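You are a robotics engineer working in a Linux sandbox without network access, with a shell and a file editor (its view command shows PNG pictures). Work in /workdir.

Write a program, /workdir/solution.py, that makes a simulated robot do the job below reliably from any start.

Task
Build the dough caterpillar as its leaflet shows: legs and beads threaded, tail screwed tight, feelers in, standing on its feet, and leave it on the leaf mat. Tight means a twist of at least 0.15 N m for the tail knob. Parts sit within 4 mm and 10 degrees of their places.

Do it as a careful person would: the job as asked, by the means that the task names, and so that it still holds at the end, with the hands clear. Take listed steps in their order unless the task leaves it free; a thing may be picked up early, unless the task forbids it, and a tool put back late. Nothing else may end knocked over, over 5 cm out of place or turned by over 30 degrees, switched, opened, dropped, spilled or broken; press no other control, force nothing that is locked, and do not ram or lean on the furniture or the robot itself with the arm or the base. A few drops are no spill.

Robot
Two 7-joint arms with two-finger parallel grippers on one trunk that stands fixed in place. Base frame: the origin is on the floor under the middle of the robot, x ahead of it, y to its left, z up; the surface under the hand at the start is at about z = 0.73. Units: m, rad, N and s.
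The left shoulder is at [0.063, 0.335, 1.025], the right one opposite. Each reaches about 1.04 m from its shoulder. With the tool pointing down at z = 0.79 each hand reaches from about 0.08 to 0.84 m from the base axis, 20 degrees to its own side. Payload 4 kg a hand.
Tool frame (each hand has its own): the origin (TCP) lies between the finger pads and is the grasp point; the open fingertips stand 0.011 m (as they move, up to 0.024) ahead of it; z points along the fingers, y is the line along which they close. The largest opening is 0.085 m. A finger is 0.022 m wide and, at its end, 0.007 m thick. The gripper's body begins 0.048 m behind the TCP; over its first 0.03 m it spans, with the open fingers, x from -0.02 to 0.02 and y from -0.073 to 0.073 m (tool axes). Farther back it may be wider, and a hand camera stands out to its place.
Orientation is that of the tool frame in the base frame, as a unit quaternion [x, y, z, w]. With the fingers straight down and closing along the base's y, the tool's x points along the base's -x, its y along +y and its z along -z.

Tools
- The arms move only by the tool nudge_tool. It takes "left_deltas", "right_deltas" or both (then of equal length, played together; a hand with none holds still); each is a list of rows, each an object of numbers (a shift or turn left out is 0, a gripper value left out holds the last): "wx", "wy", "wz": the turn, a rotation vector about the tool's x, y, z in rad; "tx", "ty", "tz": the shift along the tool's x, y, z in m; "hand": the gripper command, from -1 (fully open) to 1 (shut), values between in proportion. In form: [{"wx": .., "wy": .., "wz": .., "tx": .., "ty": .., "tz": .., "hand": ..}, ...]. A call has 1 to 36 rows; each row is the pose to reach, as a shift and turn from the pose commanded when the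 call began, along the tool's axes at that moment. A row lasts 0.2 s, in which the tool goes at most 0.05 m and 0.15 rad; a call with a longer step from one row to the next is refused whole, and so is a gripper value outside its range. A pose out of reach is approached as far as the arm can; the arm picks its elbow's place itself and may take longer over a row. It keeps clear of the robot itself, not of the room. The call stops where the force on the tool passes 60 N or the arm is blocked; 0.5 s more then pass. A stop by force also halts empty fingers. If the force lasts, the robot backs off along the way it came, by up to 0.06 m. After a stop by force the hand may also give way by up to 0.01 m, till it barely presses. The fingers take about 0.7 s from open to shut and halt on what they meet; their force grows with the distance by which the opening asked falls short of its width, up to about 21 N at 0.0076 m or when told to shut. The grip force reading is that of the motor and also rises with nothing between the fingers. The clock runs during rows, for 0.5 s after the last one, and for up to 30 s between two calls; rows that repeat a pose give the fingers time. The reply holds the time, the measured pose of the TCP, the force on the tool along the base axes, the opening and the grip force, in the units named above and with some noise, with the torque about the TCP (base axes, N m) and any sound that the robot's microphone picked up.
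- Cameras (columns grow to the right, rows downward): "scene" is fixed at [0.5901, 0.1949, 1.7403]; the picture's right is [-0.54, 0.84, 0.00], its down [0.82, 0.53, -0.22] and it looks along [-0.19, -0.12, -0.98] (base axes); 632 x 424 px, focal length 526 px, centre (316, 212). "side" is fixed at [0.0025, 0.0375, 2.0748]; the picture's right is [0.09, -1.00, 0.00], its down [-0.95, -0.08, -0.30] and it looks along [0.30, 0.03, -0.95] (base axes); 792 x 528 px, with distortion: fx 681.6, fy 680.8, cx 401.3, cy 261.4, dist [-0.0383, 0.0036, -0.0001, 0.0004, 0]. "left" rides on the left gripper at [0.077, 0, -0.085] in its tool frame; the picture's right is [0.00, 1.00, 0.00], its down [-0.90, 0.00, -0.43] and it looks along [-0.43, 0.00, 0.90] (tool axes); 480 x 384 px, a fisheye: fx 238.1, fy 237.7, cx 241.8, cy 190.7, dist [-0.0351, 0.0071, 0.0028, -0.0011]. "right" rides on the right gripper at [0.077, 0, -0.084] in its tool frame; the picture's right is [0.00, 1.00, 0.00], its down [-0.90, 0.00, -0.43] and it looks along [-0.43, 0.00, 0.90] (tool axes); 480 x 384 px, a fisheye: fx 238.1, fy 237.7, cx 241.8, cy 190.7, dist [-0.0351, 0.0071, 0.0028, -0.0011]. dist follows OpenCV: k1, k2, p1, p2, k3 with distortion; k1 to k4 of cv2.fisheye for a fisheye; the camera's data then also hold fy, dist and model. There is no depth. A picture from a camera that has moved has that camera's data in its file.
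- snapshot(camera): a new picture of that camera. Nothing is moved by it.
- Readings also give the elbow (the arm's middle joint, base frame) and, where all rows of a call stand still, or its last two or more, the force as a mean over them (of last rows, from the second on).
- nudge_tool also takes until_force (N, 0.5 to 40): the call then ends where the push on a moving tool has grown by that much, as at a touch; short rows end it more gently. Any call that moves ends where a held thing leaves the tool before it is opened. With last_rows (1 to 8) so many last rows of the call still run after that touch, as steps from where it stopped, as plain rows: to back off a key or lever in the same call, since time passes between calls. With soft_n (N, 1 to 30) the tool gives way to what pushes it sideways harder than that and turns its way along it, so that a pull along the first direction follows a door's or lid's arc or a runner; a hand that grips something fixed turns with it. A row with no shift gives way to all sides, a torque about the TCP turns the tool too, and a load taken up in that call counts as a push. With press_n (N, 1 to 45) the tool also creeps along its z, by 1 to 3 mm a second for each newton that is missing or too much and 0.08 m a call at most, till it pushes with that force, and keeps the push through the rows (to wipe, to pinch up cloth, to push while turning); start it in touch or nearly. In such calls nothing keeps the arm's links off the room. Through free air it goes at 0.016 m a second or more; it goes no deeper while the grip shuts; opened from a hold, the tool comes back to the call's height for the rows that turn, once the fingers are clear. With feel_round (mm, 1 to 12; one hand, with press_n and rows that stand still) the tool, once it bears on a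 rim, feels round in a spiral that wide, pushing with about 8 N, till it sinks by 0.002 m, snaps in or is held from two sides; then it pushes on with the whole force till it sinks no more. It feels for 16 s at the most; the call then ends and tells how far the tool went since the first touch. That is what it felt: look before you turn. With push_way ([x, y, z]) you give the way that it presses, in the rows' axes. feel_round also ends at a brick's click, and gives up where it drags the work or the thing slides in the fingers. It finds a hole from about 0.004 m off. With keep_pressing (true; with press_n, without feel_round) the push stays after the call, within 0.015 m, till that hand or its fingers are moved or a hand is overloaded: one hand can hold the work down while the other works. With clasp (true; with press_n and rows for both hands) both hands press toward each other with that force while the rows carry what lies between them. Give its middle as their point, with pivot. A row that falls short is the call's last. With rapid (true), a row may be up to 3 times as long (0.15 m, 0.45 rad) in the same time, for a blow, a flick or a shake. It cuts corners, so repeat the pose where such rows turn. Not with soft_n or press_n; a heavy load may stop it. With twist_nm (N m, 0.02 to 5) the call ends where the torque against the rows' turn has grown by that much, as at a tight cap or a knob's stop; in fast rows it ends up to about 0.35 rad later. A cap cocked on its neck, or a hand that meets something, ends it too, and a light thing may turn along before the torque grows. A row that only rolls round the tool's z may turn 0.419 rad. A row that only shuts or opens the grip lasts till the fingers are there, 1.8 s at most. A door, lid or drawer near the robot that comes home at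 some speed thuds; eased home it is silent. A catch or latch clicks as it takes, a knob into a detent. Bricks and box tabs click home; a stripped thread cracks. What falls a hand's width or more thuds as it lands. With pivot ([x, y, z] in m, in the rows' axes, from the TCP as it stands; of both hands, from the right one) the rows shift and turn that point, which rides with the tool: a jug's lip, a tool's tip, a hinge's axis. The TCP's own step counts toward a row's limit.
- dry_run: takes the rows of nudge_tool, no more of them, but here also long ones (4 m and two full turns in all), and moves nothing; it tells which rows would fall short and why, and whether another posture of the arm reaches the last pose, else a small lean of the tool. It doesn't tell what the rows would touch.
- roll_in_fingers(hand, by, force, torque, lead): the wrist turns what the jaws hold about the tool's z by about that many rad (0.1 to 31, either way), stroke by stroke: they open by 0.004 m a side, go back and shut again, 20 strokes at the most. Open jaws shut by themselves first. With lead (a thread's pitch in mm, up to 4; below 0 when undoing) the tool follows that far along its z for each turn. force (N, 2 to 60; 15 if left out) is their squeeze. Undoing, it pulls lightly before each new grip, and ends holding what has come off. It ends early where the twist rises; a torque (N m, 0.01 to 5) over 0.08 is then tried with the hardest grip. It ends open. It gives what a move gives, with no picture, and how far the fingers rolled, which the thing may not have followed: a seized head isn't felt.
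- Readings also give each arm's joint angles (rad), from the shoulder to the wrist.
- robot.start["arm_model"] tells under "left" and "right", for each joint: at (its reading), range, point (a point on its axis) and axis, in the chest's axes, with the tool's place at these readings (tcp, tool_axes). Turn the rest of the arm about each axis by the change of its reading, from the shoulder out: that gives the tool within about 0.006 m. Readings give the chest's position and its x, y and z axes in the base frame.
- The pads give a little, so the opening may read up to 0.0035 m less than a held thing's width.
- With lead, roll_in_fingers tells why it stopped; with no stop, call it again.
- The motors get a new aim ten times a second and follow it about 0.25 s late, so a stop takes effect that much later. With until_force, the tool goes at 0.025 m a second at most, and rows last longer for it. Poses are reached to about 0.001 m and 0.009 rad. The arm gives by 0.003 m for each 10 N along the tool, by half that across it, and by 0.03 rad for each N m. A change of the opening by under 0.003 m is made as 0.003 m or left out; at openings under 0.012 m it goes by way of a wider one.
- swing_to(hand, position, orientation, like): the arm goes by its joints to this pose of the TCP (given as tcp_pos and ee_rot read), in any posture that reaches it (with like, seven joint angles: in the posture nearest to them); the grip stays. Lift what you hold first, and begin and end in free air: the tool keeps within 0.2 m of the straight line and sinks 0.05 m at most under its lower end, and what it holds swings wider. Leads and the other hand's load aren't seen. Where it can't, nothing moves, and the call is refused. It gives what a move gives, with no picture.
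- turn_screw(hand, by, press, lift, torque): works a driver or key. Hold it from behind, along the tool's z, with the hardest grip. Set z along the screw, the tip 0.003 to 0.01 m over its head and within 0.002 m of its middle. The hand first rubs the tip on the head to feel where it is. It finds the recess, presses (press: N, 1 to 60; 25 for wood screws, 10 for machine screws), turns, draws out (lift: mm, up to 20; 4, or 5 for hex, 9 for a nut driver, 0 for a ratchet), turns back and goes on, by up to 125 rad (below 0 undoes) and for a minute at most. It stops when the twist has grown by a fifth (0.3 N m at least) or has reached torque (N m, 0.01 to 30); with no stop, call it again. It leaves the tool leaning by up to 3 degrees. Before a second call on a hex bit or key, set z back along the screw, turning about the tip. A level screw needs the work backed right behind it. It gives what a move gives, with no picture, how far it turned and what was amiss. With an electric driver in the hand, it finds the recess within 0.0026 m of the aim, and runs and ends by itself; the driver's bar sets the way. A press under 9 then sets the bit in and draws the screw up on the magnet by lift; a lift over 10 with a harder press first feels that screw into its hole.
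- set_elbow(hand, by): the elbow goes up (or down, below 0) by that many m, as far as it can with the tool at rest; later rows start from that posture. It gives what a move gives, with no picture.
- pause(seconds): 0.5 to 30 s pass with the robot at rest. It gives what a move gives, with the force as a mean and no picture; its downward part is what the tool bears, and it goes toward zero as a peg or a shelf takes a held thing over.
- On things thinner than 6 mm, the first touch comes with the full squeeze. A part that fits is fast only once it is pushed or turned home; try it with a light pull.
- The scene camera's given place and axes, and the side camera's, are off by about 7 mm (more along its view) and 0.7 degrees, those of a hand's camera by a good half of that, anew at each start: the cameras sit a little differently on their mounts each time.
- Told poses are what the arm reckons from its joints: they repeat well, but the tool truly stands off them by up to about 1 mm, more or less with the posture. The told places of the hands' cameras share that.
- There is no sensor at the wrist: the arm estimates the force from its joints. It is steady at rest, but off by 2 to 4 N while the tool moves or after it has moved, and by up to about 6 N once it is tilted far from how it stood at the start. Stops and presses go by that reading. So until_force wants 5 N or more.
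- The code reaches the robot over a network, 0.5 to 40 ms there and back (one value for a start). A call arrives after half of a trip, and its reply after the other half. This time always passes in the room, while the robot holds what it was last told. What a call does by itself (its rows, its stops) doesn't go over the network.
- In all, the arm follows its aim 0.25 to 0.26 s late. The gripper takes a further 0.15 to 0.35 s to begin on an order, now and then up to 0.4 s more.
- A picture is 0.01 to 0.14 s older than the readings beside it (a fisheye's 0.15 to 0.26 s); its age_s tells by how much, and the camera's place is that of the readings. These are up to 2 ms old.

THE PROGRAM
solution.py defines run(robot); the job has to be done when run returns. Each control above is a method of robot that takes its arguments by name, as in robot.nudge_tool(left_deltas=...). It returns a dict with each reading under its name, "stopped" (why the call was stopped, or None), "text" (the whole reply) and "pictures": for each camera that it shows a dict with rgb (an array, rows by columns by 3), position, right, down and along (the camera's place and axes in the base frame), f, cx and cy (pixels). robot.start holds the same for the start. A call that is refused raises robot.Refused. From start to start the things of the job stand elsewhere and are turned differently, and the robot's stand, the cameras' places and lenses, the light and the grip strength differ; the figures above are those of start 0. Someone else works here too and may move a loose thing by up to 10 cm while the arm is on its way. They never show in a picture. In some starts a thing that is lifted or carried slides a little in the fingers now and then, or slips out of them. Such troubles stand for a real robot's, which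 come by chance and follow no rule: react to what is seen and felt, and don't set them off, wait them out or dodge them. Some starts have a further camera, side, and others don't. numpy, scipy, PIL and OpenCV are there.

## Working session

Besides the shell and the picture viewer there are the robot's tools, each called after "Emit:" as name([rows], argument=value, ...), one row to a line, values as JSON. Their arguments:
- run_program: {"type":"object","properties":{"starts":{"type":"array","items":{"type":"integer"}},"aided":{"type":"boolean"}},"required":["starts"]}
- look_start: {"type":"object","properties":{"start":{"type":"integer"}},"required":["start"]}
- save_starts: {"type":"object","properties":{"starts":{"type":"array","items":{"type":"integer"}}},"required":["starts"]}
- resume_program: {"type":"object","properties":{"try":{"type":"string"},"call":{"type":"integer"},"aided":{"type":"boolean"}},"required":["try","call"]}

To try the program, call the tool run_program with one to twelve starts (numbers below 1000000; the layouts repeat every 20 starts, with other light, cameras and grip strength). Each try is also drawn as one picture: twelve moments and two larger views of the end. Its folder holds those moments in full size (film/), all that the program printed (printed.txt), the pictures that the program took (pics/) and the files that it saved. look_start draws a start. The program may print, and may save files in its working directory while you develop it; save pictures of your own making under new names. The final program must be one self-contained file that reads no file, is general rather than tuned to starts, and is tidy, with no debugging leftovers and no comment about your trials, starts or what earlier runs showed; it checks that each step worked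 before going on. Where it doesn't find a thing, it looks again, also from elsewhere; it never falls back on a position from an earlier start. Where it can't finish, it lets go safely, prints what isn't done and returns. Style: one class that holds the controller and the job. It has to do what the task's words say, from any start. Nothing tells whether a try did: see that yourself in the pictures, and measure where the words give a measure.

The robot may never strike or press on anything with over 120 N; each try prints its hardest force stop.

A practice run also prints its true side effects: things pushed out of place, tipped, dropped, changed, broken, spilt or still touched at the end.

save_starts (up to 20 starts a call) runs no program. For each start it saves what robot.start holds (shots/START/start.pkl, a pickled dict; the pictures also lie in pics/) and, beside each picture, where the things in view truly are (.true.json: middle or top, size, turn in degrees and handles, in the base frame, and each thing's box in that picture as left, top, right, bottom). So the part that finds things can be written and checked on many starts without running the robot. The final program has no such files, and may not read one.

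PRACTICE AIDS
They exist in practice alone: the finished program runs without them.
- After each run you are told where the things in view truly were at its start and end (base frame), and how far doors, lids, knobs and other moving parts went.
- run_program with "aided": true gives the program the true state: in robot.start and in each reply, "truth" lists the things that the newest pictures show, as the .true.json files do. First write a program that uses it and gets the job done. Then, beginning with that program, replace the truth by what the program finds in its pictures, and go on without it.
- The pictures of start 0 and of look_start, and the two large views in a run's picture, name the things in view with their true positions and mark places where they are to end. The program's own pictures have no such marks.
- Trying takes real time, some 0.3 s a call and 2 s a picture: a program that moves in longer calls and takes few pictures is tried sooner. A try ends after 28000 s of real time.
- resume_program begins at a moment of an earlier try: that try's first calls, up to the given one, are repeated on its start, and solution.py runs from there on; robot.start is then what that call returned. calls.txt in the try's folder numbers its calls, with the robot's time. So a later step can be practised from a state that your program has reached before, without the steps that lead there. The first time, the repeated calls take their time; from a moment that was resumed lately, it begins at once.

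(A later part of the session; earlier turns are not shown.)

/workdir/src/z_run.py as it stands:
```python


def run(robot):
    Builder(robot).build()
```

Emit:
run_program(starts=[0,1,2,3,5,6,7,8], aided=true)

```text
start 0: the program ran to its end; ended at 377 s after 215 calls; force stops 0; side effects: none; picture: runs/027_start0/film.png
truly, at the start (base frame, m): leaf mat top [0.535, 0.04, 0.732], turned -90.0 degrees; caterpillar head middle [0.524, -0.005, 0.864], turned -6.0 degrees; leg piece middle [0.357, 0.102, 0.735], turned -11.0 degrees; dough bead middle [0.356, -0.029, 0.748], turned 95.0 degrees; dough bead middle [0.44, 0.284, 0.748], turned 97.0 degrees; leg piece middle [0.337, -0.226, 0.735], turned -5.0 degrees; dough bead middle [0.379, -0.119, 0.748], turned 86.0 degrees; dough bead middle [0.315, 0.179, 0.748], turned 64.0 degrees; leg piece middle [0.366, 0.314, 0.735], turned -172.0 degrees; dough bead middle [0.504, -0.218, 0.748], turned 91.0 degrees; feeler middle [0.559, 0.361, 0.765], turned 104.0 degrees; feeler middle [0.571, 0.314, 0.765], turned 104.0 degrees; tail knob middle [0.619, -0.203, 0.747], turned -69.0 degrees; feeler block middle [0.565, 0.338, 0.741], turned -76.0 degrees; door lever middle [0.088, 0.522, 1.021], turned to -0.0 degrees (shut 0.0, open 40.0); dough caterpillar leaflet middle [0.756, 0.077, 0.863], turned -89.0 degrees
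truly, at the end (base frame, m): leaf mat top [0.535, 0.04, 0.732], turned -90.0 degrees; caterpillar head middle [0.442, 0.265, 0.862], turned -68.0 degrees; leg piece middle [0.447, 0.256, 0.777], turned -67.0 degrees; dough bead middle [0.442, 0.265, 0.8], turned 39.0 degrees; dough bead middle [0.443, 0.264, 0.836], turned 130.0 degrees; leg piece middle [0.337, -0.226, 0.735], turned -5.0 degrees; dough bead middle [0.379, -0.119, 0.748], turned 86.0 degrees; dough bead middle [0.315, 0.179, 0.748], turned 64.0 degrees; leg piece middle [0.366, 0.314, 0.735], turned -172.0 degrees; dough bead middle [0.504, -0.218, 0.748], turned 91.0 degrees; feeler middle [0.559, 0.361, 0.765], turned 104.0 degrees; feeler middle [0.571, 0.314, 0.765], turned 104.0 degrees; tail knob middle [0.619, -0.203, 0.747], turned -69.0 degrees; feeler block middle [0.565, 0.338, 0.741], turned -76.0 degrees; dough caterpillar leaflet middle [0.756, 0.077, 0.863], turned -89.0 degrees; heart middle [0.467, -0.383, 0.739], turned -80.0 degrees
truly, parts that move: door lever turns from 0 (shut) to 40 (open) degrees: -0 at the start, -0 to -0 on the way, -0 at the end
[370s c209] Setback: stopped in row 9 (left hand): the held thing left the tool; the commanded pose is now the measured one.
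[374s c211] Setback: the left hand fell short.
[376s c213] Setback: the left hand fell short.
[378s c215] Setback: the left hand fell short.
given up

start 1: the program ran to its end; ended at 1314 s after 779 calls; force stops 0; side effects: none; picture: runs/027_start1/film.png
truly, at the start (base frame, m): leaf mat top [0.535, 0.04, 0.732], turned -90.0 degrees; caterpillar head middle [0.506, 0.079, 0.864], turned 24.0 degrees; leg piece middle [0.355, 0.091, 0.735], turned -37.0 degrees; dough bead middle [0.316, 0.009, 0.748], turned 88.0 degrees; dough bead middle [0.558, 0.318, 0.748], turned 84.0 degrees; leg piece middle [0.346, -0.2, 0.735], turned 35.0 degrees; dough bead middle [0.377, -0.03, 0.748], turned 90.0 degrees; dough bead middle [0.331, 0.192, 0.748], turned 122.0 degrees; leg piece middle [0.451, 0.362, 0.735], turned 134.0 degrees; dough bead middle [0.376, -0.115, 0.748], turned 100.0 degrees; feeler middle [0.624, 0.357, 0.765], turned 108.0 degrees; feeler middle [0.638, 0.312, 0.765], turned 108.0 degrees; tail knob middle [0.605, -0.236, 0.747], turned -98.0 degrees; door lever middle [0.089, 0.522, 1.021], turned to -0.0 degrees (shut 0.0, open 40.0); feeler block middle [0.631, 0.334, 0.741], turned -72.0 degrees
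truly, at the end (base frame, m): leaf mat top [0.535, 0.04, 0.732], turned -90.0 degrees; caterpillar head middle [0.535, 0.05, 0.766], turned -1.0 degrees; leg piece middle [0.536, 0.135, 0.756], turned -92.0 degrees; dough bead middle [0.535, -0.006, 0.765], turned 0.0 degrees; dough bead middle [0.535, -0.051, 0.765], turned 0.0 degrees; leg piece middle [0.535, -0.029, 0.756], turned -87.0 degrees; dough bead middle [0.535, 0.03, 0.765], turned 0.0 degrees; dough bead middle [0.536, 0.112, 0.765], turned 0.0 degrees; leg piece middle [0.535, 0.053, 0.756], turned -93.0 degrees; dough bead middle [0.535, 0.076, 0.765], turned 0.0 degrees; feeler middle [0.541, 0.163, 0.804], turned 89.0 degrees; feeler middle [0.518, 0.163, 0.801], turned 31.0 degrees; tail knob middle [0.534, -0.086, 0.766], turned -1.0 degrees; feeler block middle [0.631, 0.334, 0.741], turned -72.0 degrees; heart middle [0.467, -0.383, 0.739], turned -80.0 degrees; door lever middle [0.089, 0.522, 1.021], turned to -0.0 degrees (shut 0.0, open 40.0)
truly, parts that move: door lever turns from 0 (shut) to 40 (open) degrees: -0 at the start, -0 to -0 on the way, -0 at the end; gift box left inner wall turns from 90 (shut) to 0 (open) degrees: 0 at the start, 0 to 0 on the way, 0 at the end
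[613s c393] Setback: the part doesn't go onto the rod.
[784s c498] Setback: the leg is no longer where it was.
[805s c510] Setback: the head isn't where it was.
[1314s c779] The caterpillar is built and stands on the mat.

start 2: the program ran to its end; ended at 684 s after 404 calls; force stops 1, the hardest at 60 N; side effects: none; picture: runs/027_start2/film.png
truly, at the start (base frame, m): leaf mat top [0.535, 0.04, 0.732], turned -90.0 degrees; caterpillar head middle [0.541, 0.079, 0.864], turned -8.0 degrees; leg piece middle [0.334, 0.08, 0.735], turned -29.0 degrees; dough bead middle [0.357, -0.003, 0.748], turned 88.0 degrees; dough bead middle [0.479, 0.336, 0.748], turned 81.0 degrees; leg piece middle [0.375, -0.221, 0.735], turned 36.0 degrees; dough bead middle [0.356, -0.12, 0.748], turned 98.0 degrees; dough bead middle [0.338, 0.176, 0.748], turned 116.0 degrees; leg piece middle [0.394, 0.342, 0.735], turned -177.0 degrees; dough bead middle [0.478, -0.215, 0.748], turned 120.0 degrees; feeler middle [0.584, 0.366, 0.765], turned 56.0 degrees; feeler middle [0.557, 0.326, 0.765], turned 56.0 degrees; tail knob middle [0.632, -0.224, 0.747], turned -92.0 degrees; door lever middle [0.089, 0.522, 1.021], turned to -0.0 degrees (shut 0.0, open 40.0); feeler block middle [0.571, 0.346, 0.741], turned -124.0 degrees
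truly, at the end (base frame, m): leaf mat top [0.535, 0.04, 0.732], turned -90.0 degrees; caterpillar head middle [0.486, -0.22, 0.862], turned 37.0 degrees; leg piece middle [0.494, -0.214, 0.777], turned 38.0 degrees; dough bead middle [0.357, -0.003, 0.748], turned 88.0 degrees; dough bead middle [0.479, 0.336, 0.748], turned 81.0 degrees; leg piece middle [0.375, -0.221, 0.735], turned 36.0 degrees; dough bead middle [0.356, -0.12, 0.748], turned 98.0 degrees; dough bead middle [0.487, -0.22, 0.8], turned 136.0 degrees; leg piece middle [0.394, 0.342, 0.735], turned -177.0 degrees; dough bead middle [0.486, -0.221, 0.836], turned 93.0 degrees; feeler middle [0.584, 0.366, 0.765], turned 56.0 degrees; feeler middle [0.557, 0.326, 0.765], turned 56.0 degrees; tail knob middle [0.632, -0.224, 0.747], turned -92.0 degrees; feeler block middle [0.571, 0.346, 0.741], turned -124.0 degrees; heart middle [0.467, -0.383, 0.739], turned -80.0 degrees; door lever middle [0.089, 0.522, 1.021], turned to -0.0 degrees (shut 0.0, open 40.0)
truly, parts that move: door lever turns from 0 (shut) to 40 (open) degrees: -0 at the start, -0 to -0 on the way, -0 at the end
[244s c151] Setback: the part doesn't go onto the rod.
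[462s c278] Setback: the part doesn't go onto the rod.
[612s c368] Setback: stopped in row 6 (right hand): the force on the tool passed its limit at 60 N (the readings are from after the stop); the commanded pose is now the measured one.
[684s c404] Setback: no head is to be seen.
given up

start 3: the program ran to its end; ended at 381 s after 212 calls; force stops 0; side effects: none; picture: runs/027_start3/film.png
truly, at the start (base frame, m): leaf mat top [0.535, 0.04, 0.732], turned -90.0 degrees; caterpillar head middle [0.51, 0.088, 0.864], turned 32.0 degrees; leg piece middle [0.346, 0.119, 0.735], turned -33.0 degrees; dough bead middle [0.373, -0.008, 0.748], turned 86.0 degrees; dough bead middle [0.433, 0.289, 0.748], turned 83.0 degrees; leg piece middle [0.337, -0.159, 0.735], turned 57.0 degrees; dough bead middle [0.318, -0.075, 0.748], turned 72.0 degrees; dough bead middle [0.333, 0.206, 0.748], turned 95.0 degrees; leg piece middle [0.461, 0.396, 0.735], turned 145.0 degrees; dough bead middle [0.496, -0.23, 0.748], turned 83.0 degrees; feeler middle [0.595, 0.376, 0.765], turned 61.0 degrees; feeler middle [0.571, 0.334, 0.765], turned 61.0 degrees; tail knob middle [0.595, -0.222, 0.747], turned -113.0 degrees; door lever middle [0.088, 0.522, 1.021], turned to -0.0 degrees (shut 0.0, open 40.0); feeler block middle [0.583, 0.355, 0.741], turned -119.0 degrees; dough caterpillar leaflet middle [0.754, 0.058, 0.863], turned -90.0 degrees
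truly, at the end (base frame, m): leaf mat top [0.535, 0.04, 0.732], turned -90.0 degrees; caterpillar head middle [0.49, 0.101, 0.864], turned 0.0 degrees; leg piece middle [0.54, -0.024, 0.737], turned -1.0 degrees; dough bead middle [0.373, -0.008, 0.748], turned 86.0 degrees; dough bead middle [0.433, 0.289, 0.748], turned 83.0 degrees; leg piece middle [0.486, 0.015, 0.737], turned -3.0 degrees; dough bead middle [0.318, -0.075, 0.748], turned 72.0 degrees; dough bead middle [0.333, 0.206, 0.748], turned 95.0 degrees; leg piece middle [0.6, -0.1, 0.737], turned 0.0 degrees; dough bead middle [0.496, -0.23, 0.748], turned 83.0 degrees; feeler middle [0.595, 0.376, 0.765], turned 61.0 degrees; feeler middle [0.571, 0.334, 0.765], turned 61.0 degrees; tail knob middle [0.595, -0.222, 0.747], turned -113.0 degrees; dough caterpillar leaflet middle [0.754, 0.058, 0.863], turned -90.0 degrees; flower middle [0.56, -0.395, 0.739], turned -55.0 degrees; heart middle [0.467, -0.383, 0.739], turned -80.0 degrees
truly, parts that move: door lever turns from 0 (shut) to 40 (open) degrees: -0 at the start, -0 to -0 on the way, -0 at the end
[194s c111] Setback: stopped in row 4 (right hand): the held thing left the tool; the commanded pose is now the measured one.
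[300s c169] Setback: stopped in row 9 (right hand): the held thing left the tool; the commanded pose is now the measured one.
[379s c210] Setback: the left hand fell short.
[381s c212] Setback: the left hand fell short.
given up

start 5: the program ran to its end; ended at 1036 s after 566 calls; force stops 0; side effects: none; picture: runs/027_start5/film.png
truly, at the start (base frame, m): leaf mat top [0.535, 0.04, 0.732], turned -90.0 degrees; caterpillar head middle [0.525, 0.09, 0.864], turned -6.0 degrees; leg piece middle [0.367, 0.065, 0.735], turned 1.0 degrees; dough bead middle [0.351, -0.018, 0.748], turned 110.0 degrees; dough bead middle [0.458, 0.341, 0.748], turned 78.0 degrees; leg piece middle [0.376, -0.237, 0.735], turned 27.0 degrees; dough bead middle [0.346, -0.099, 0.748], turned 89.0 degrees; dough bead middle [0.388, 0.196, 0.748], turned 96.0 degrees; leg piece middle [0.369, 0.286, 0.735], turned 154.0 degrees; dough bead middle [0.458, -0.247, 0.748], turned 81.0 degrees; feeler middle [0.599, 0.34, 0.765], turned 90.0 degrees; feeler middle [0.599, 0.292, 0.765], turned 90.0 degrees; tail knob middle [0.595, -0.234, 0.747], turned -56.0 degrees; door lever middle [0.089, 0.522, 1.021], turned to -0.0 degrees (shut 0.0, open 40.0); dough caterpillar leaflet middle [0.768, -0.026, 0.863], turned -90.0 degrees; feeler block middle [0.599, 0.316, 0.741], turned -90.0 degrees
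truly, at the end (base frame, m): leaf mat top [0.535, 0.04, 0.732], turned -90.0 degrees; caterpillar head middle [0.536, 0.049, 0.765], turned -171.0 degrees; leg piece middle [0.536, 0.135, 0.756], turned 32.0 degrees; dough bead middle [0.536, 0.112, 0.764], turned 0.0 degrees; dough bead middle [0.535, -0.052, 0.764], turned 0.0 degrees; leg piece middle [0.536, 0.053, 0.756], turned -89.0 degrees; dough bead middle [0.535, 0.03, 0.764], turned 0.0 degrees; dough bead middle [0.535, -0.006, 0.764], turned 0.0 degrees; leg piece middle [0.535, -0.029, 0.756], turned -90.0 degrees; dough bead middle [0.536, 0.076, 0.764], turned 0.0 degrees; feeler middle [0.548, 0.163, 0.803], turned 60.0 degrees; feeler middle [0.525, 0.162, 0.803], turned 30.0 degrees; tail knob middle [0.535, -0.087, 0.766], turned 0.0 degrees; feeler block middle [0.6, 0.316, 0.741], turned -89.0 degrees; heart middle [0.467, -0.383, 0.739], turned -80.0 degrees; dough caterpillar leaflet middle [0.768, -0.026, 0.863], turned -90.0 degrees
truly, parts that move: door lever turns from 0 (shut) to 40 (open) degrees: -0 at the start, -0 to -0 on the way, -0 at the end
[170s c92] Setback: the part isn't between the fingers.
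[1036s c566] The caterpillar is built and stands on the mat.

start 6: the program ran to its end; ended at 654 s after 358 calls; force stops 1, the hardest at 60 N; side effects: grub head broken; grub red1 broken; grub orange2 broken; picture: runs/027_start6/film.png
truly, at the start (base frame, m): leaf mat top [0.535, 0.04, 0.732], turned -90.0 degrees; caterpillar head middle [0.518, -0.014, 0.864], turned -14.0 degrees; leg piece middle [0.326, 0.087, 0.735], turned -14.0 degrees; dough bead middle [0.334, -0.011, 0.748], turned 102.0 degrees; dough bead middle [0.453, 0.339, 0.748], turned 71.0 degrees; leg piece middle [0.356, -0.237, 0.735], turned 53.0 degrees; dough bead middle [0.311, -0.083, 0.748], turned 80.0 degrees; dough bead middle [0.333, 0.171, 0.748], turned 84.0 degrees; leg piece middle [0.346, 0.301, 0.735], turned -171.0 degrees; dough bead middle [0.485, -0.216, 0.748], turned 77.0 degrees; feeler middle [0.566, 0.348, 0.765], turned 78.0 degrees; feeler middle [0.556, 0.301, 0.765], turned 78.0 degrees; tail knob middle [0.557, -0.234, 0.747], turned -82.0 degrees; door lever middle [0.089, 0.522, 1.021], turned to -0.0 degrees (shut 0.0, open 40.0); feeler block middle [0.561, 0.324, 0.741], turned -102.0 degrees
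truly, at the end (base frame, m): leaf mat top [0.535, 0.04, 0.732], turned -90.0 degrees; caterpillar head middle [0.491, 0.098, 0.864], turned 0.0 degrees; leg piece middle [0.501, 0.098, 0.779], turned -2.0 degrees; dough bead middle [0.334, -0.011, 0.748], turned 102.0 degrees; dough bead middle [0.49, 0.098, 0.838], turned 44.0 degrees; leg piece middle [0.5, 0.098, 0.861], turned 0.0 degrees; dough bead middle [0.311, -0.083, 0.748], turned 78.0 degrees; dough bead middle [0.491, 0.098, 0.802], turned 82.0 degrees; leg piece middle [0.346, 0.301, 0.735], turned -171.0 degrees; dough bead middle [0.485, -0.216, 0.748], turned 76.0 degrees; feeler middle [0.566, 0.348, 0.765], turned 78.0 degrees; feeler middle [0.556, 0.301, 0.765], turned 78.0 degrees; tail knob middle [0.557, -0.234, 0.747], turned -82.0 degrees; dough star middle [0.372, -0.396, 0.739], turned -105.0 degrees; heart middle [0.467, -0.383, 0.739], turned -80.0 degrees; feeler block middle [0.561, 0.324, 0.741], turned -102.0 degrees
truly, parts that move: door lever turns from 0 (shut) to 40 (open) degrees: -0 at the start, -0 to -0 on the way, -0 at the end; gift box left inner wall turns from 90 (shut) to 0 (open) degrees: 0 at the start, 0 to 0 on the way, 0 at the end
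[259s c154] Setback: stopped in row 6 (left hand): the force on the tool passed its limit at 60 N (the readings are from after the stop); the commanded pose is now the measured one.
[362s c210] Setback: the right hand doesn't hold its part.
[594s c332] Setback: the right hand doesn't hold its part.
[654s c358] Setback: the red is no longer where it was.
given up

start 7: the program ran to its end; ended at 762 s after 429 calls; force stops 0; side effects: grub legs1 is still touched; picture: runs/027_start7/film.png
truly, at the start (base frame, m): leaf mat top [0.535, 0.04, 0.732], turned -90.0 degrees; caterpillar head middle [0.524, 0.039, 0.864], turned 35.0 degrees; leg piece middle [0.345, 0.095, 0.735], turned -29.0 degrees; dough bead middle [0.35, -0.016, 0.748], turned 113.0 degrees; dough bead middle [0.443, 0.315, 0.748], turned 81.0 degrees; leg piece middle [0.49, -0.287, 0.735], turned 25.0 degrees; dough bead middle [0.316, -0.095, 0.748], turned 92.0 degrees; dough bead middle [0.351, 0.207, 0.748], turned 99.0 degrees; leg piece middle [0.366, 0.306, 0.735], turned 146.0 degrees; dough bead middle [0.487, -0.198, 0.748], turned 91.0 degrees; feeler middle [0.529, 0.36, 0.765], turned 126.0 degrees; feeler middle [0.557, 0.321, 0.765], turned 126.0 degrees; tail knob middle [0.589, -0.235, 0.747], turned -81.0 degrees; door lever middle [0.089, 0.522, 1.021], turned to -0.0 degrees (shut 0.0, open 40.0); feeler block middle [0.543, 0.34, 0.741], turned -54.0 degrees
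truly, at the end (base frame, m): leaf mat top [0.535, 0.04, 0.732], turned -90.0 degrees; caterpillar head middle [0.493, 0.101, 0.864], turned -3.0 degrees; leg piece middle [0.333, 0.154, 0.917], turned -31.0 degrees; dough bead middle [0.493, 0.101, 0.802], turned 103.0 degrees; dough bead middle [0.443, 0.315, 0.748], turned 81.0 degrees; leg piece middle [0.503, 0.101, 0.779], turned -3.0 degrees; dough bead middle [0.316, -0.095, 0.748], turned 92.0 degrees; dough bead middle [0.355, 0.21, 0.748], turned 97.0 degrees; leg piece middle [0.366, 0.306, 0.735], turned 146.0 degrees; dough bead middle [0.493, 0.101, 0.838], turned 101.0 degrees; feeler middle [0.529, 0.36, 0.765], turned 126.0 degrees; feeler middle [0.557, 0.321, 0.765], turned 126.0 degrees; tail knob middle [0.589, -0.235, 0.747], turned -81.0 degrees; feeler block middle [0.543, 0.34, 0.741], turned -54.0 degrees; door lever middle [0.089, 0.522, 1.021], turned to -0.0 degrees (shut 0.0, open 40.0)
truly, parts that move: door lever turns from 0 (shut) to 40 (open) degrees: -0 at the start, -0 to -0 on the way, -0 at the end
[147s c81] Setback: the right hand met something on its way to a grasp.
[348s c188] Setback: stopped in row 1 (left hand): the held thing left the tool; the commanded pose is now the measured one.
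[495s c278] Setback: the part doesn't go onto the rod.
[762s c429] Setback: the right hand fell short.
given up

start 8: the program ran to its end; ended at 1179 s after 647 calls; force stops 0; side effects: none; picture: runs/027_start8/film.png
truly, at the start (base frame, m): leaf mat top [0.535, 0.04, 0.732], turned -90.0 degrees; caterpillar head middle [0.531, 0.04, 0.864], turned -3.0 degrees; leg piece middle [0.355, 0.08, 0.735], turned 3.0 degrees; dough bead middle [0.361, -0.015, 0.748], turned 123.0 degrees; dough bead middle [0.432, 0.281, 0.748], turned 87.0 degrees; leg piece middle [0.432, -0.276, 0.735], turned 13.0 degrees; dough bead middle [0.335, -0.104, 0.748], turned 110.0 degrees; dough bead middle [0.368, 0.198, 0.748], turned 116.0 degrees; leg piece middle [0.403, 0.369, 0.735], turned 139.0 degrees; dough bead middle [0.516, -0.269, 0.748], turned 89.0 degrees; feeler middle [0.559, 0.349, 0.765], turned 88.0 degrees; feeler middle [0.557, 0.301, 0.765], turned 88.0 degrees; tail knob middle [0.641, -0.242, 0.747], turned -87.0 degrees; feeler block middle [0.558, 0.325, 0.741], turned -92.0 degrees; dough caterpillar leaflet middle [0.757, 0.093, 0.863], turned -88.0 degrees
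truly, at the end (base frame, m): leaf mat top [0.535, 0.04, 0.732], turned -90.0 degrees; caterpillar head middle [0.533, 0.052, 0.765], turned -178.0 degrees; leg piece middle [0.533, 0.138, 0.756], turned -94.0 degrees; dough bead middle [0.533, 0.115, 0.765], turned 0.0 degrees; dough bead middle [0.533, 0.079, 0.764], turned 0.0 degrees; leg piece middle [0.533, -0.026, 0.756], turned -91.0 degrees; dough bead middle [0.534, 0.033, 0.765], turned 0.0 degrees; dough bead middle [0.533, -0.003, 0.764], turned 0.0 degrees; leg piece middle [0.533, 0.056, 0.756], turned -90.0 degrees; dough bead middle [0.533, -0.049, 0.764], turned 0.0 degrees; feeler middle [0.548, 0.165, 0.803], turned 60.0 degrees; feeler middle [0.524, 0.165, 0.803], turned 30.0 degrees; tail knob middle [0.533, -0.084, 0.766], turned 0.0 degrees; feeler block middle [0.556, 0.326, 0.741], turned -91.0 degrees; heart middle [0.467, -0.383, 0.739], turned -80.0 degrees; flower middle [0.56, -0.395, 0.739], turned -55.0 degrees
truly, parts that move: door lever turns from 0 (shut) to 40 (open) degrees: -0 at the start, -0 to -0 on the way, -0 at the end
[98s c59] Setback: the part isn't between the fingers.
[236s c121] Setback: stopped in row 1 (left hand): the arm was blocked (upper arm on something outside); the commanded pose is now the measured one.
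[636s c361] Setback: the part doesn't go onto the rod.
[1179s c647] The caterpillar is built and stands on the mat.
```

```bash
cd /workdir; ls; ls runs | tail -30; wc -l src/*; cat dev/mk.py; cat dev/d2.py
```

```text
dev
job.py
pics
runs
shots
solution.py
src
start0
tab.py
v
016_start0
017_start0
018_start0
019_start1
019_start2
019_start3
019_start4
020_start0
020_start1
020_start2
020_start4
021_start0
021_start1
021_start4
022_start1
023_start1
024_start0
024_start1
024_start2
024_start4
025_start1
026_start4
027_start0
027_start1
027_start2
027_start3
027_start5
027_start6
027_start7
027_start8
  114 src/a_geometry.py
  127 src/b_shapes.py
  201 src/c_seeing.py
  157 src/d_finding.py
   91 src/e_arms.py
  398 src/f_control.py
  300 src/g_job.py
    4 src/z_run.py
 1392 total
import sys,glob
src=''.join(open(f).read() for f in sorted(glob.glob('/workdir/src/[a-y]_*.py')))
args=sys.argv[1:]
if not args: src+=open('/workdir/src/z_run.py').read()
for f in args:
    if f.endswith('.pkl'): src+='\nRESUME='+repr(open(f,'rb').read())+'\n'
    elif f.endswith('.py'): src+='\n\n'+open(f).read()
    else: src+='\n'+f+'\n'
open('/workdir/solution.py','w').write(src)
compile(src,'solution.py','exec')
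import pickle as _pk, time as _time, inspect as _insp, traceback as _tb
_LOG=open('log.txt','w')
np.set_printoptions(precision=2,suppress=True,linewidth=220)
def _six(F): return np.r_[origin(F)/MM,turn_of(F)/DEG].round(1)
def log(*a): print(*a,file=_LOG,flush=True)
def _callers(n=3):
    names=[f.function for f in _insp.stack(0)[2:9] if not f.function.startswith('<') and f.function not in('look','call','play','move','wrapped')]
    return '<'.join(names[:n])
_fit=fit
def fit(views,shape,guess,slack,*a,**k):
    pose,score=_fit(views,shape,guess,slack,*a,**k)
    c=_insp.currentframe().f_back.f_code.co_name
    if c in('pick_up','find_top','face_head','find_holes'):
        log(f'      fit {c} score {score:.2f} shift {(origin(pose)-origin(guess))/MM} turn {turn_of(pose@inv(guess))/DEG} -> {origin(pose)/MM}')
    return pose,score
_is=is_there
def is_there(views,part,pose):
    p,score=_fit(views,part.shape,pose,(1,1,2,1,1,2),(3,2)); cov=[cover(v,posed(part.shape,p),part.colour) for v in views]
    r=_is(views,part,pose)
    if r or score>0.3 or min(cov)>0.3: log(f'      is_there {part.colour} z {pose[2,3]:.3f} score {score:.2f} cover {np.array(cov)} dz {(p[2,3]-pose[2,3])/MM:.1f} {r}')
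    return r
_hf=has_feeler
def has_feeler(views,place):
    pose,score=_fit(views,feeler(34),place,(4,4,2,8,8,.1)); r=_hf(views,place)
    if score>0.25: log(f'      has_feeler score {score:.2f} off {origin(inv(place)@pose)/MM} cover {np.array([cover(v,posed(FEELER[:1],pose),"red") for v in views])} {r}')
    return r
_fp=find_parts
def find_parts(views,kind,mat):
    r=_fp(views,kind,mat); log(f'      find_parts {kind} {len(views)} views:',[(_six(p)[:2].tolist(),round(heading_of(p)/DEG),'up' if stands(p) else 'LYING') for p in r]); return r
class Dev(Builder):
    n=0; ncall=0
    def t(self): return f"[{self.readings['t']:.0f}s c{self.ncall}]"
    def call(self,name,**k):
        self.ncall+=1
        super().call(name,**k); r=self.readings
        if r['stopped'] or name not in('nudge_tool','pause'):
            h=k.get('hand') or ('left' if 'left_deltas' in k else 'right')
            extra=[l for l in r['text'].split('\n') if l.startswith(('fingers','strokes','stopped','sound'))]
            log('     ',self.t(),name,_callers(2),h,r[h+'_tcp_pos'],'F',r[h+'_contact_force'],'w',r[h+'_gripper_width'],[e[:110] for e in extra])
        for l in r['text'].split('\n'):
            if 'sound' in l.lower() or 'heard' in l.lower(): log('      SOUND',self.t(),l)
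    def play(self,hand,steps,**o):
        wanted=self.aims[hand]@frame(steps[-1][:3],steps[-1][3:])
        r=super().play(hand,steps,**o); e=inv(wanted)@self.tool(hand)
        if not r and (norm(origin(e))>1.5*MM or norm(turn_of(e))>1*DEG): log('      off',self.t(),_callers(2),hand,_six(e),'q',self.joints(hand)[0])
        return r
    def grip(self,hand,opening):
        super().grip(hand,opening)
        if self.opening(hand)>opening+0.0005 and opening<0.08: log('      grip',self.t(),hand,_callers(1),round(opening,4),'->',self.opening(hand),self.readings[hand+'_finger_force'])
    def state(self): return {k:v for k,v in vars(self).items() if k not in('robot','views','readings')}
    def look(self,hand):
        self.call("pause", seconds=0.5)
        r=self.robot.snapshot(camera=hand); p=r['pictures'][hand]; tag=_callers(2); self.ncall+=1
        q=dict(p); q['rgb']=cv2.imencode('.png',p['rgb'])[1]
        _pk.dump((q,{k:v for k,v in self.readings.items() if k!='pictures'},r.get('truth'),self.state()),open(f'snap_{self.n:03d}_{hand}_{tag.replace("<","-")}.pkl','wb'))
        log(f'    look {self.n}',self.t(),hand,tag); self.n+=1; self.truth=r.get('truth')
        return make_view(p, self.tool(hand), self.opening(hand), self.mounts.get(hand))
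    def look_at_load(self,load,*a):
        before=load.held; v=super().look_at_load(load,*a); self.last_load=load
        log('      held',_six(load.grip@load.held),'change',_six(inv(before)@load.held),'w',self.opening(load.hand),self.true_off(self.tool(load.hand)@load.held,load.part)); return v
    def true_off(self,pose,part):
        if not self.truth: return ''
        c=(pose@frame({'brown':(0.01,0,0)}.get(part.colour,(0,0,-0.0215) if part is PARTS['feeler'] else (0,0,0))))[:3,3]
        t=min((t for t in self.truth if 'centre' in t),key=lambda t:norm(np.array(t['centre'])-c))
        return f"true-est {(np.array(t['centre'])-c)/MM} tilt {t.get('tilt')} yaw {t['yaw']} vs {heading_of(pose)/DEG:.0f}"
    def plan(self,errand,poses):
        p=super().plan(errand,poses); G=p.pose@p.grip
        log(f"    plan {errand.kind} {p.hand} cost {p.cost:.1f} from {origin(p.pose)[:2]/MM} heading {heading_of(G)/DEG:.0f} lean {np.arccos(-G[2,2])/DEG:.0f} to {origin(p.end)/MM} heading {heading_of(p.end@p.grip)/DEG:.0f} {'high' if p.route[0][2,3]>1 else ''}"); return p
    def find_turn(self,hand):
        super().find_turn(hand); log('      turn',round(heading_of(self.body)/DEG,1),[(t['centre'],t['yaw']) for t in self.truth or [] if 'head' in t['name']])
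    def survey(self):
        super().survey()
        log('SURVEY',self.t(),_time.strftime('%H:%M:%S'),'count',self.count,'body',origin(self.body)/MM,round(heading_of(self.body)/DEG,1),'squared',self.squared,'tight',self.tight,'feelers',self.feelers,'mat',_six(self.mat)[[0,1,5]],'leaflet',round((self.leaflet.low[1]+self.leaflet.high[1])/2,3),'next',[n for n,_ in self.steps_left()[:1]])
        self.surveys=getattr(self,'surveys',0)+1; key=(self.count,self.squared,self.tight,len(self.feelers),stands(self.body))
        self.same=self.same+1 if key==getattr(self,'key',0) else 0; self.key=key
        if self.same>MAX_SAME: _print('stuck'); raise SystemExit
        _pk.dump(self.state(),open(f'state_{self.ncall:04d}.pkl','wb'))
_print=print
def print(*a,**k):
    if 'file' in k: return _print(*a,**k)
    _print(DEV.t(),*a); log('PRINT',DEV.t(),*a)
    if str(a[0]).startswith('Setback'):
        log(''.join(_tb.format_exc().splitlines(True)[-14:-1:1]) if 0 else [f.name for f in _tb.extract_tb(__import__('sys').exc_info()[2])])
        DEV.setbacks+=1
        if DEV.setbacks>=MAX_SETBACKS: raise SystemExit
MAX_SETBACKS=4
MAX_SAME=4
RESUME=None
def run(robot):
    global DEV
    if RESUME and robot.start['t']>1:
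        state=_pk.loads(RESUME); DEV=Dev.__new__(Dev); vars(DEV).update(state); DEV.robot=robot; DEV.readings=robot.start; DEV.views=[]
    else: DEV=Dev(robot)
    DEV.setbacks=0; DEV.truth=None
    try: DEV.build()
    except SystemExit: _print('given up')
    log('END',DEV.t(),_time.strftime('%H:%M:%S'))
```

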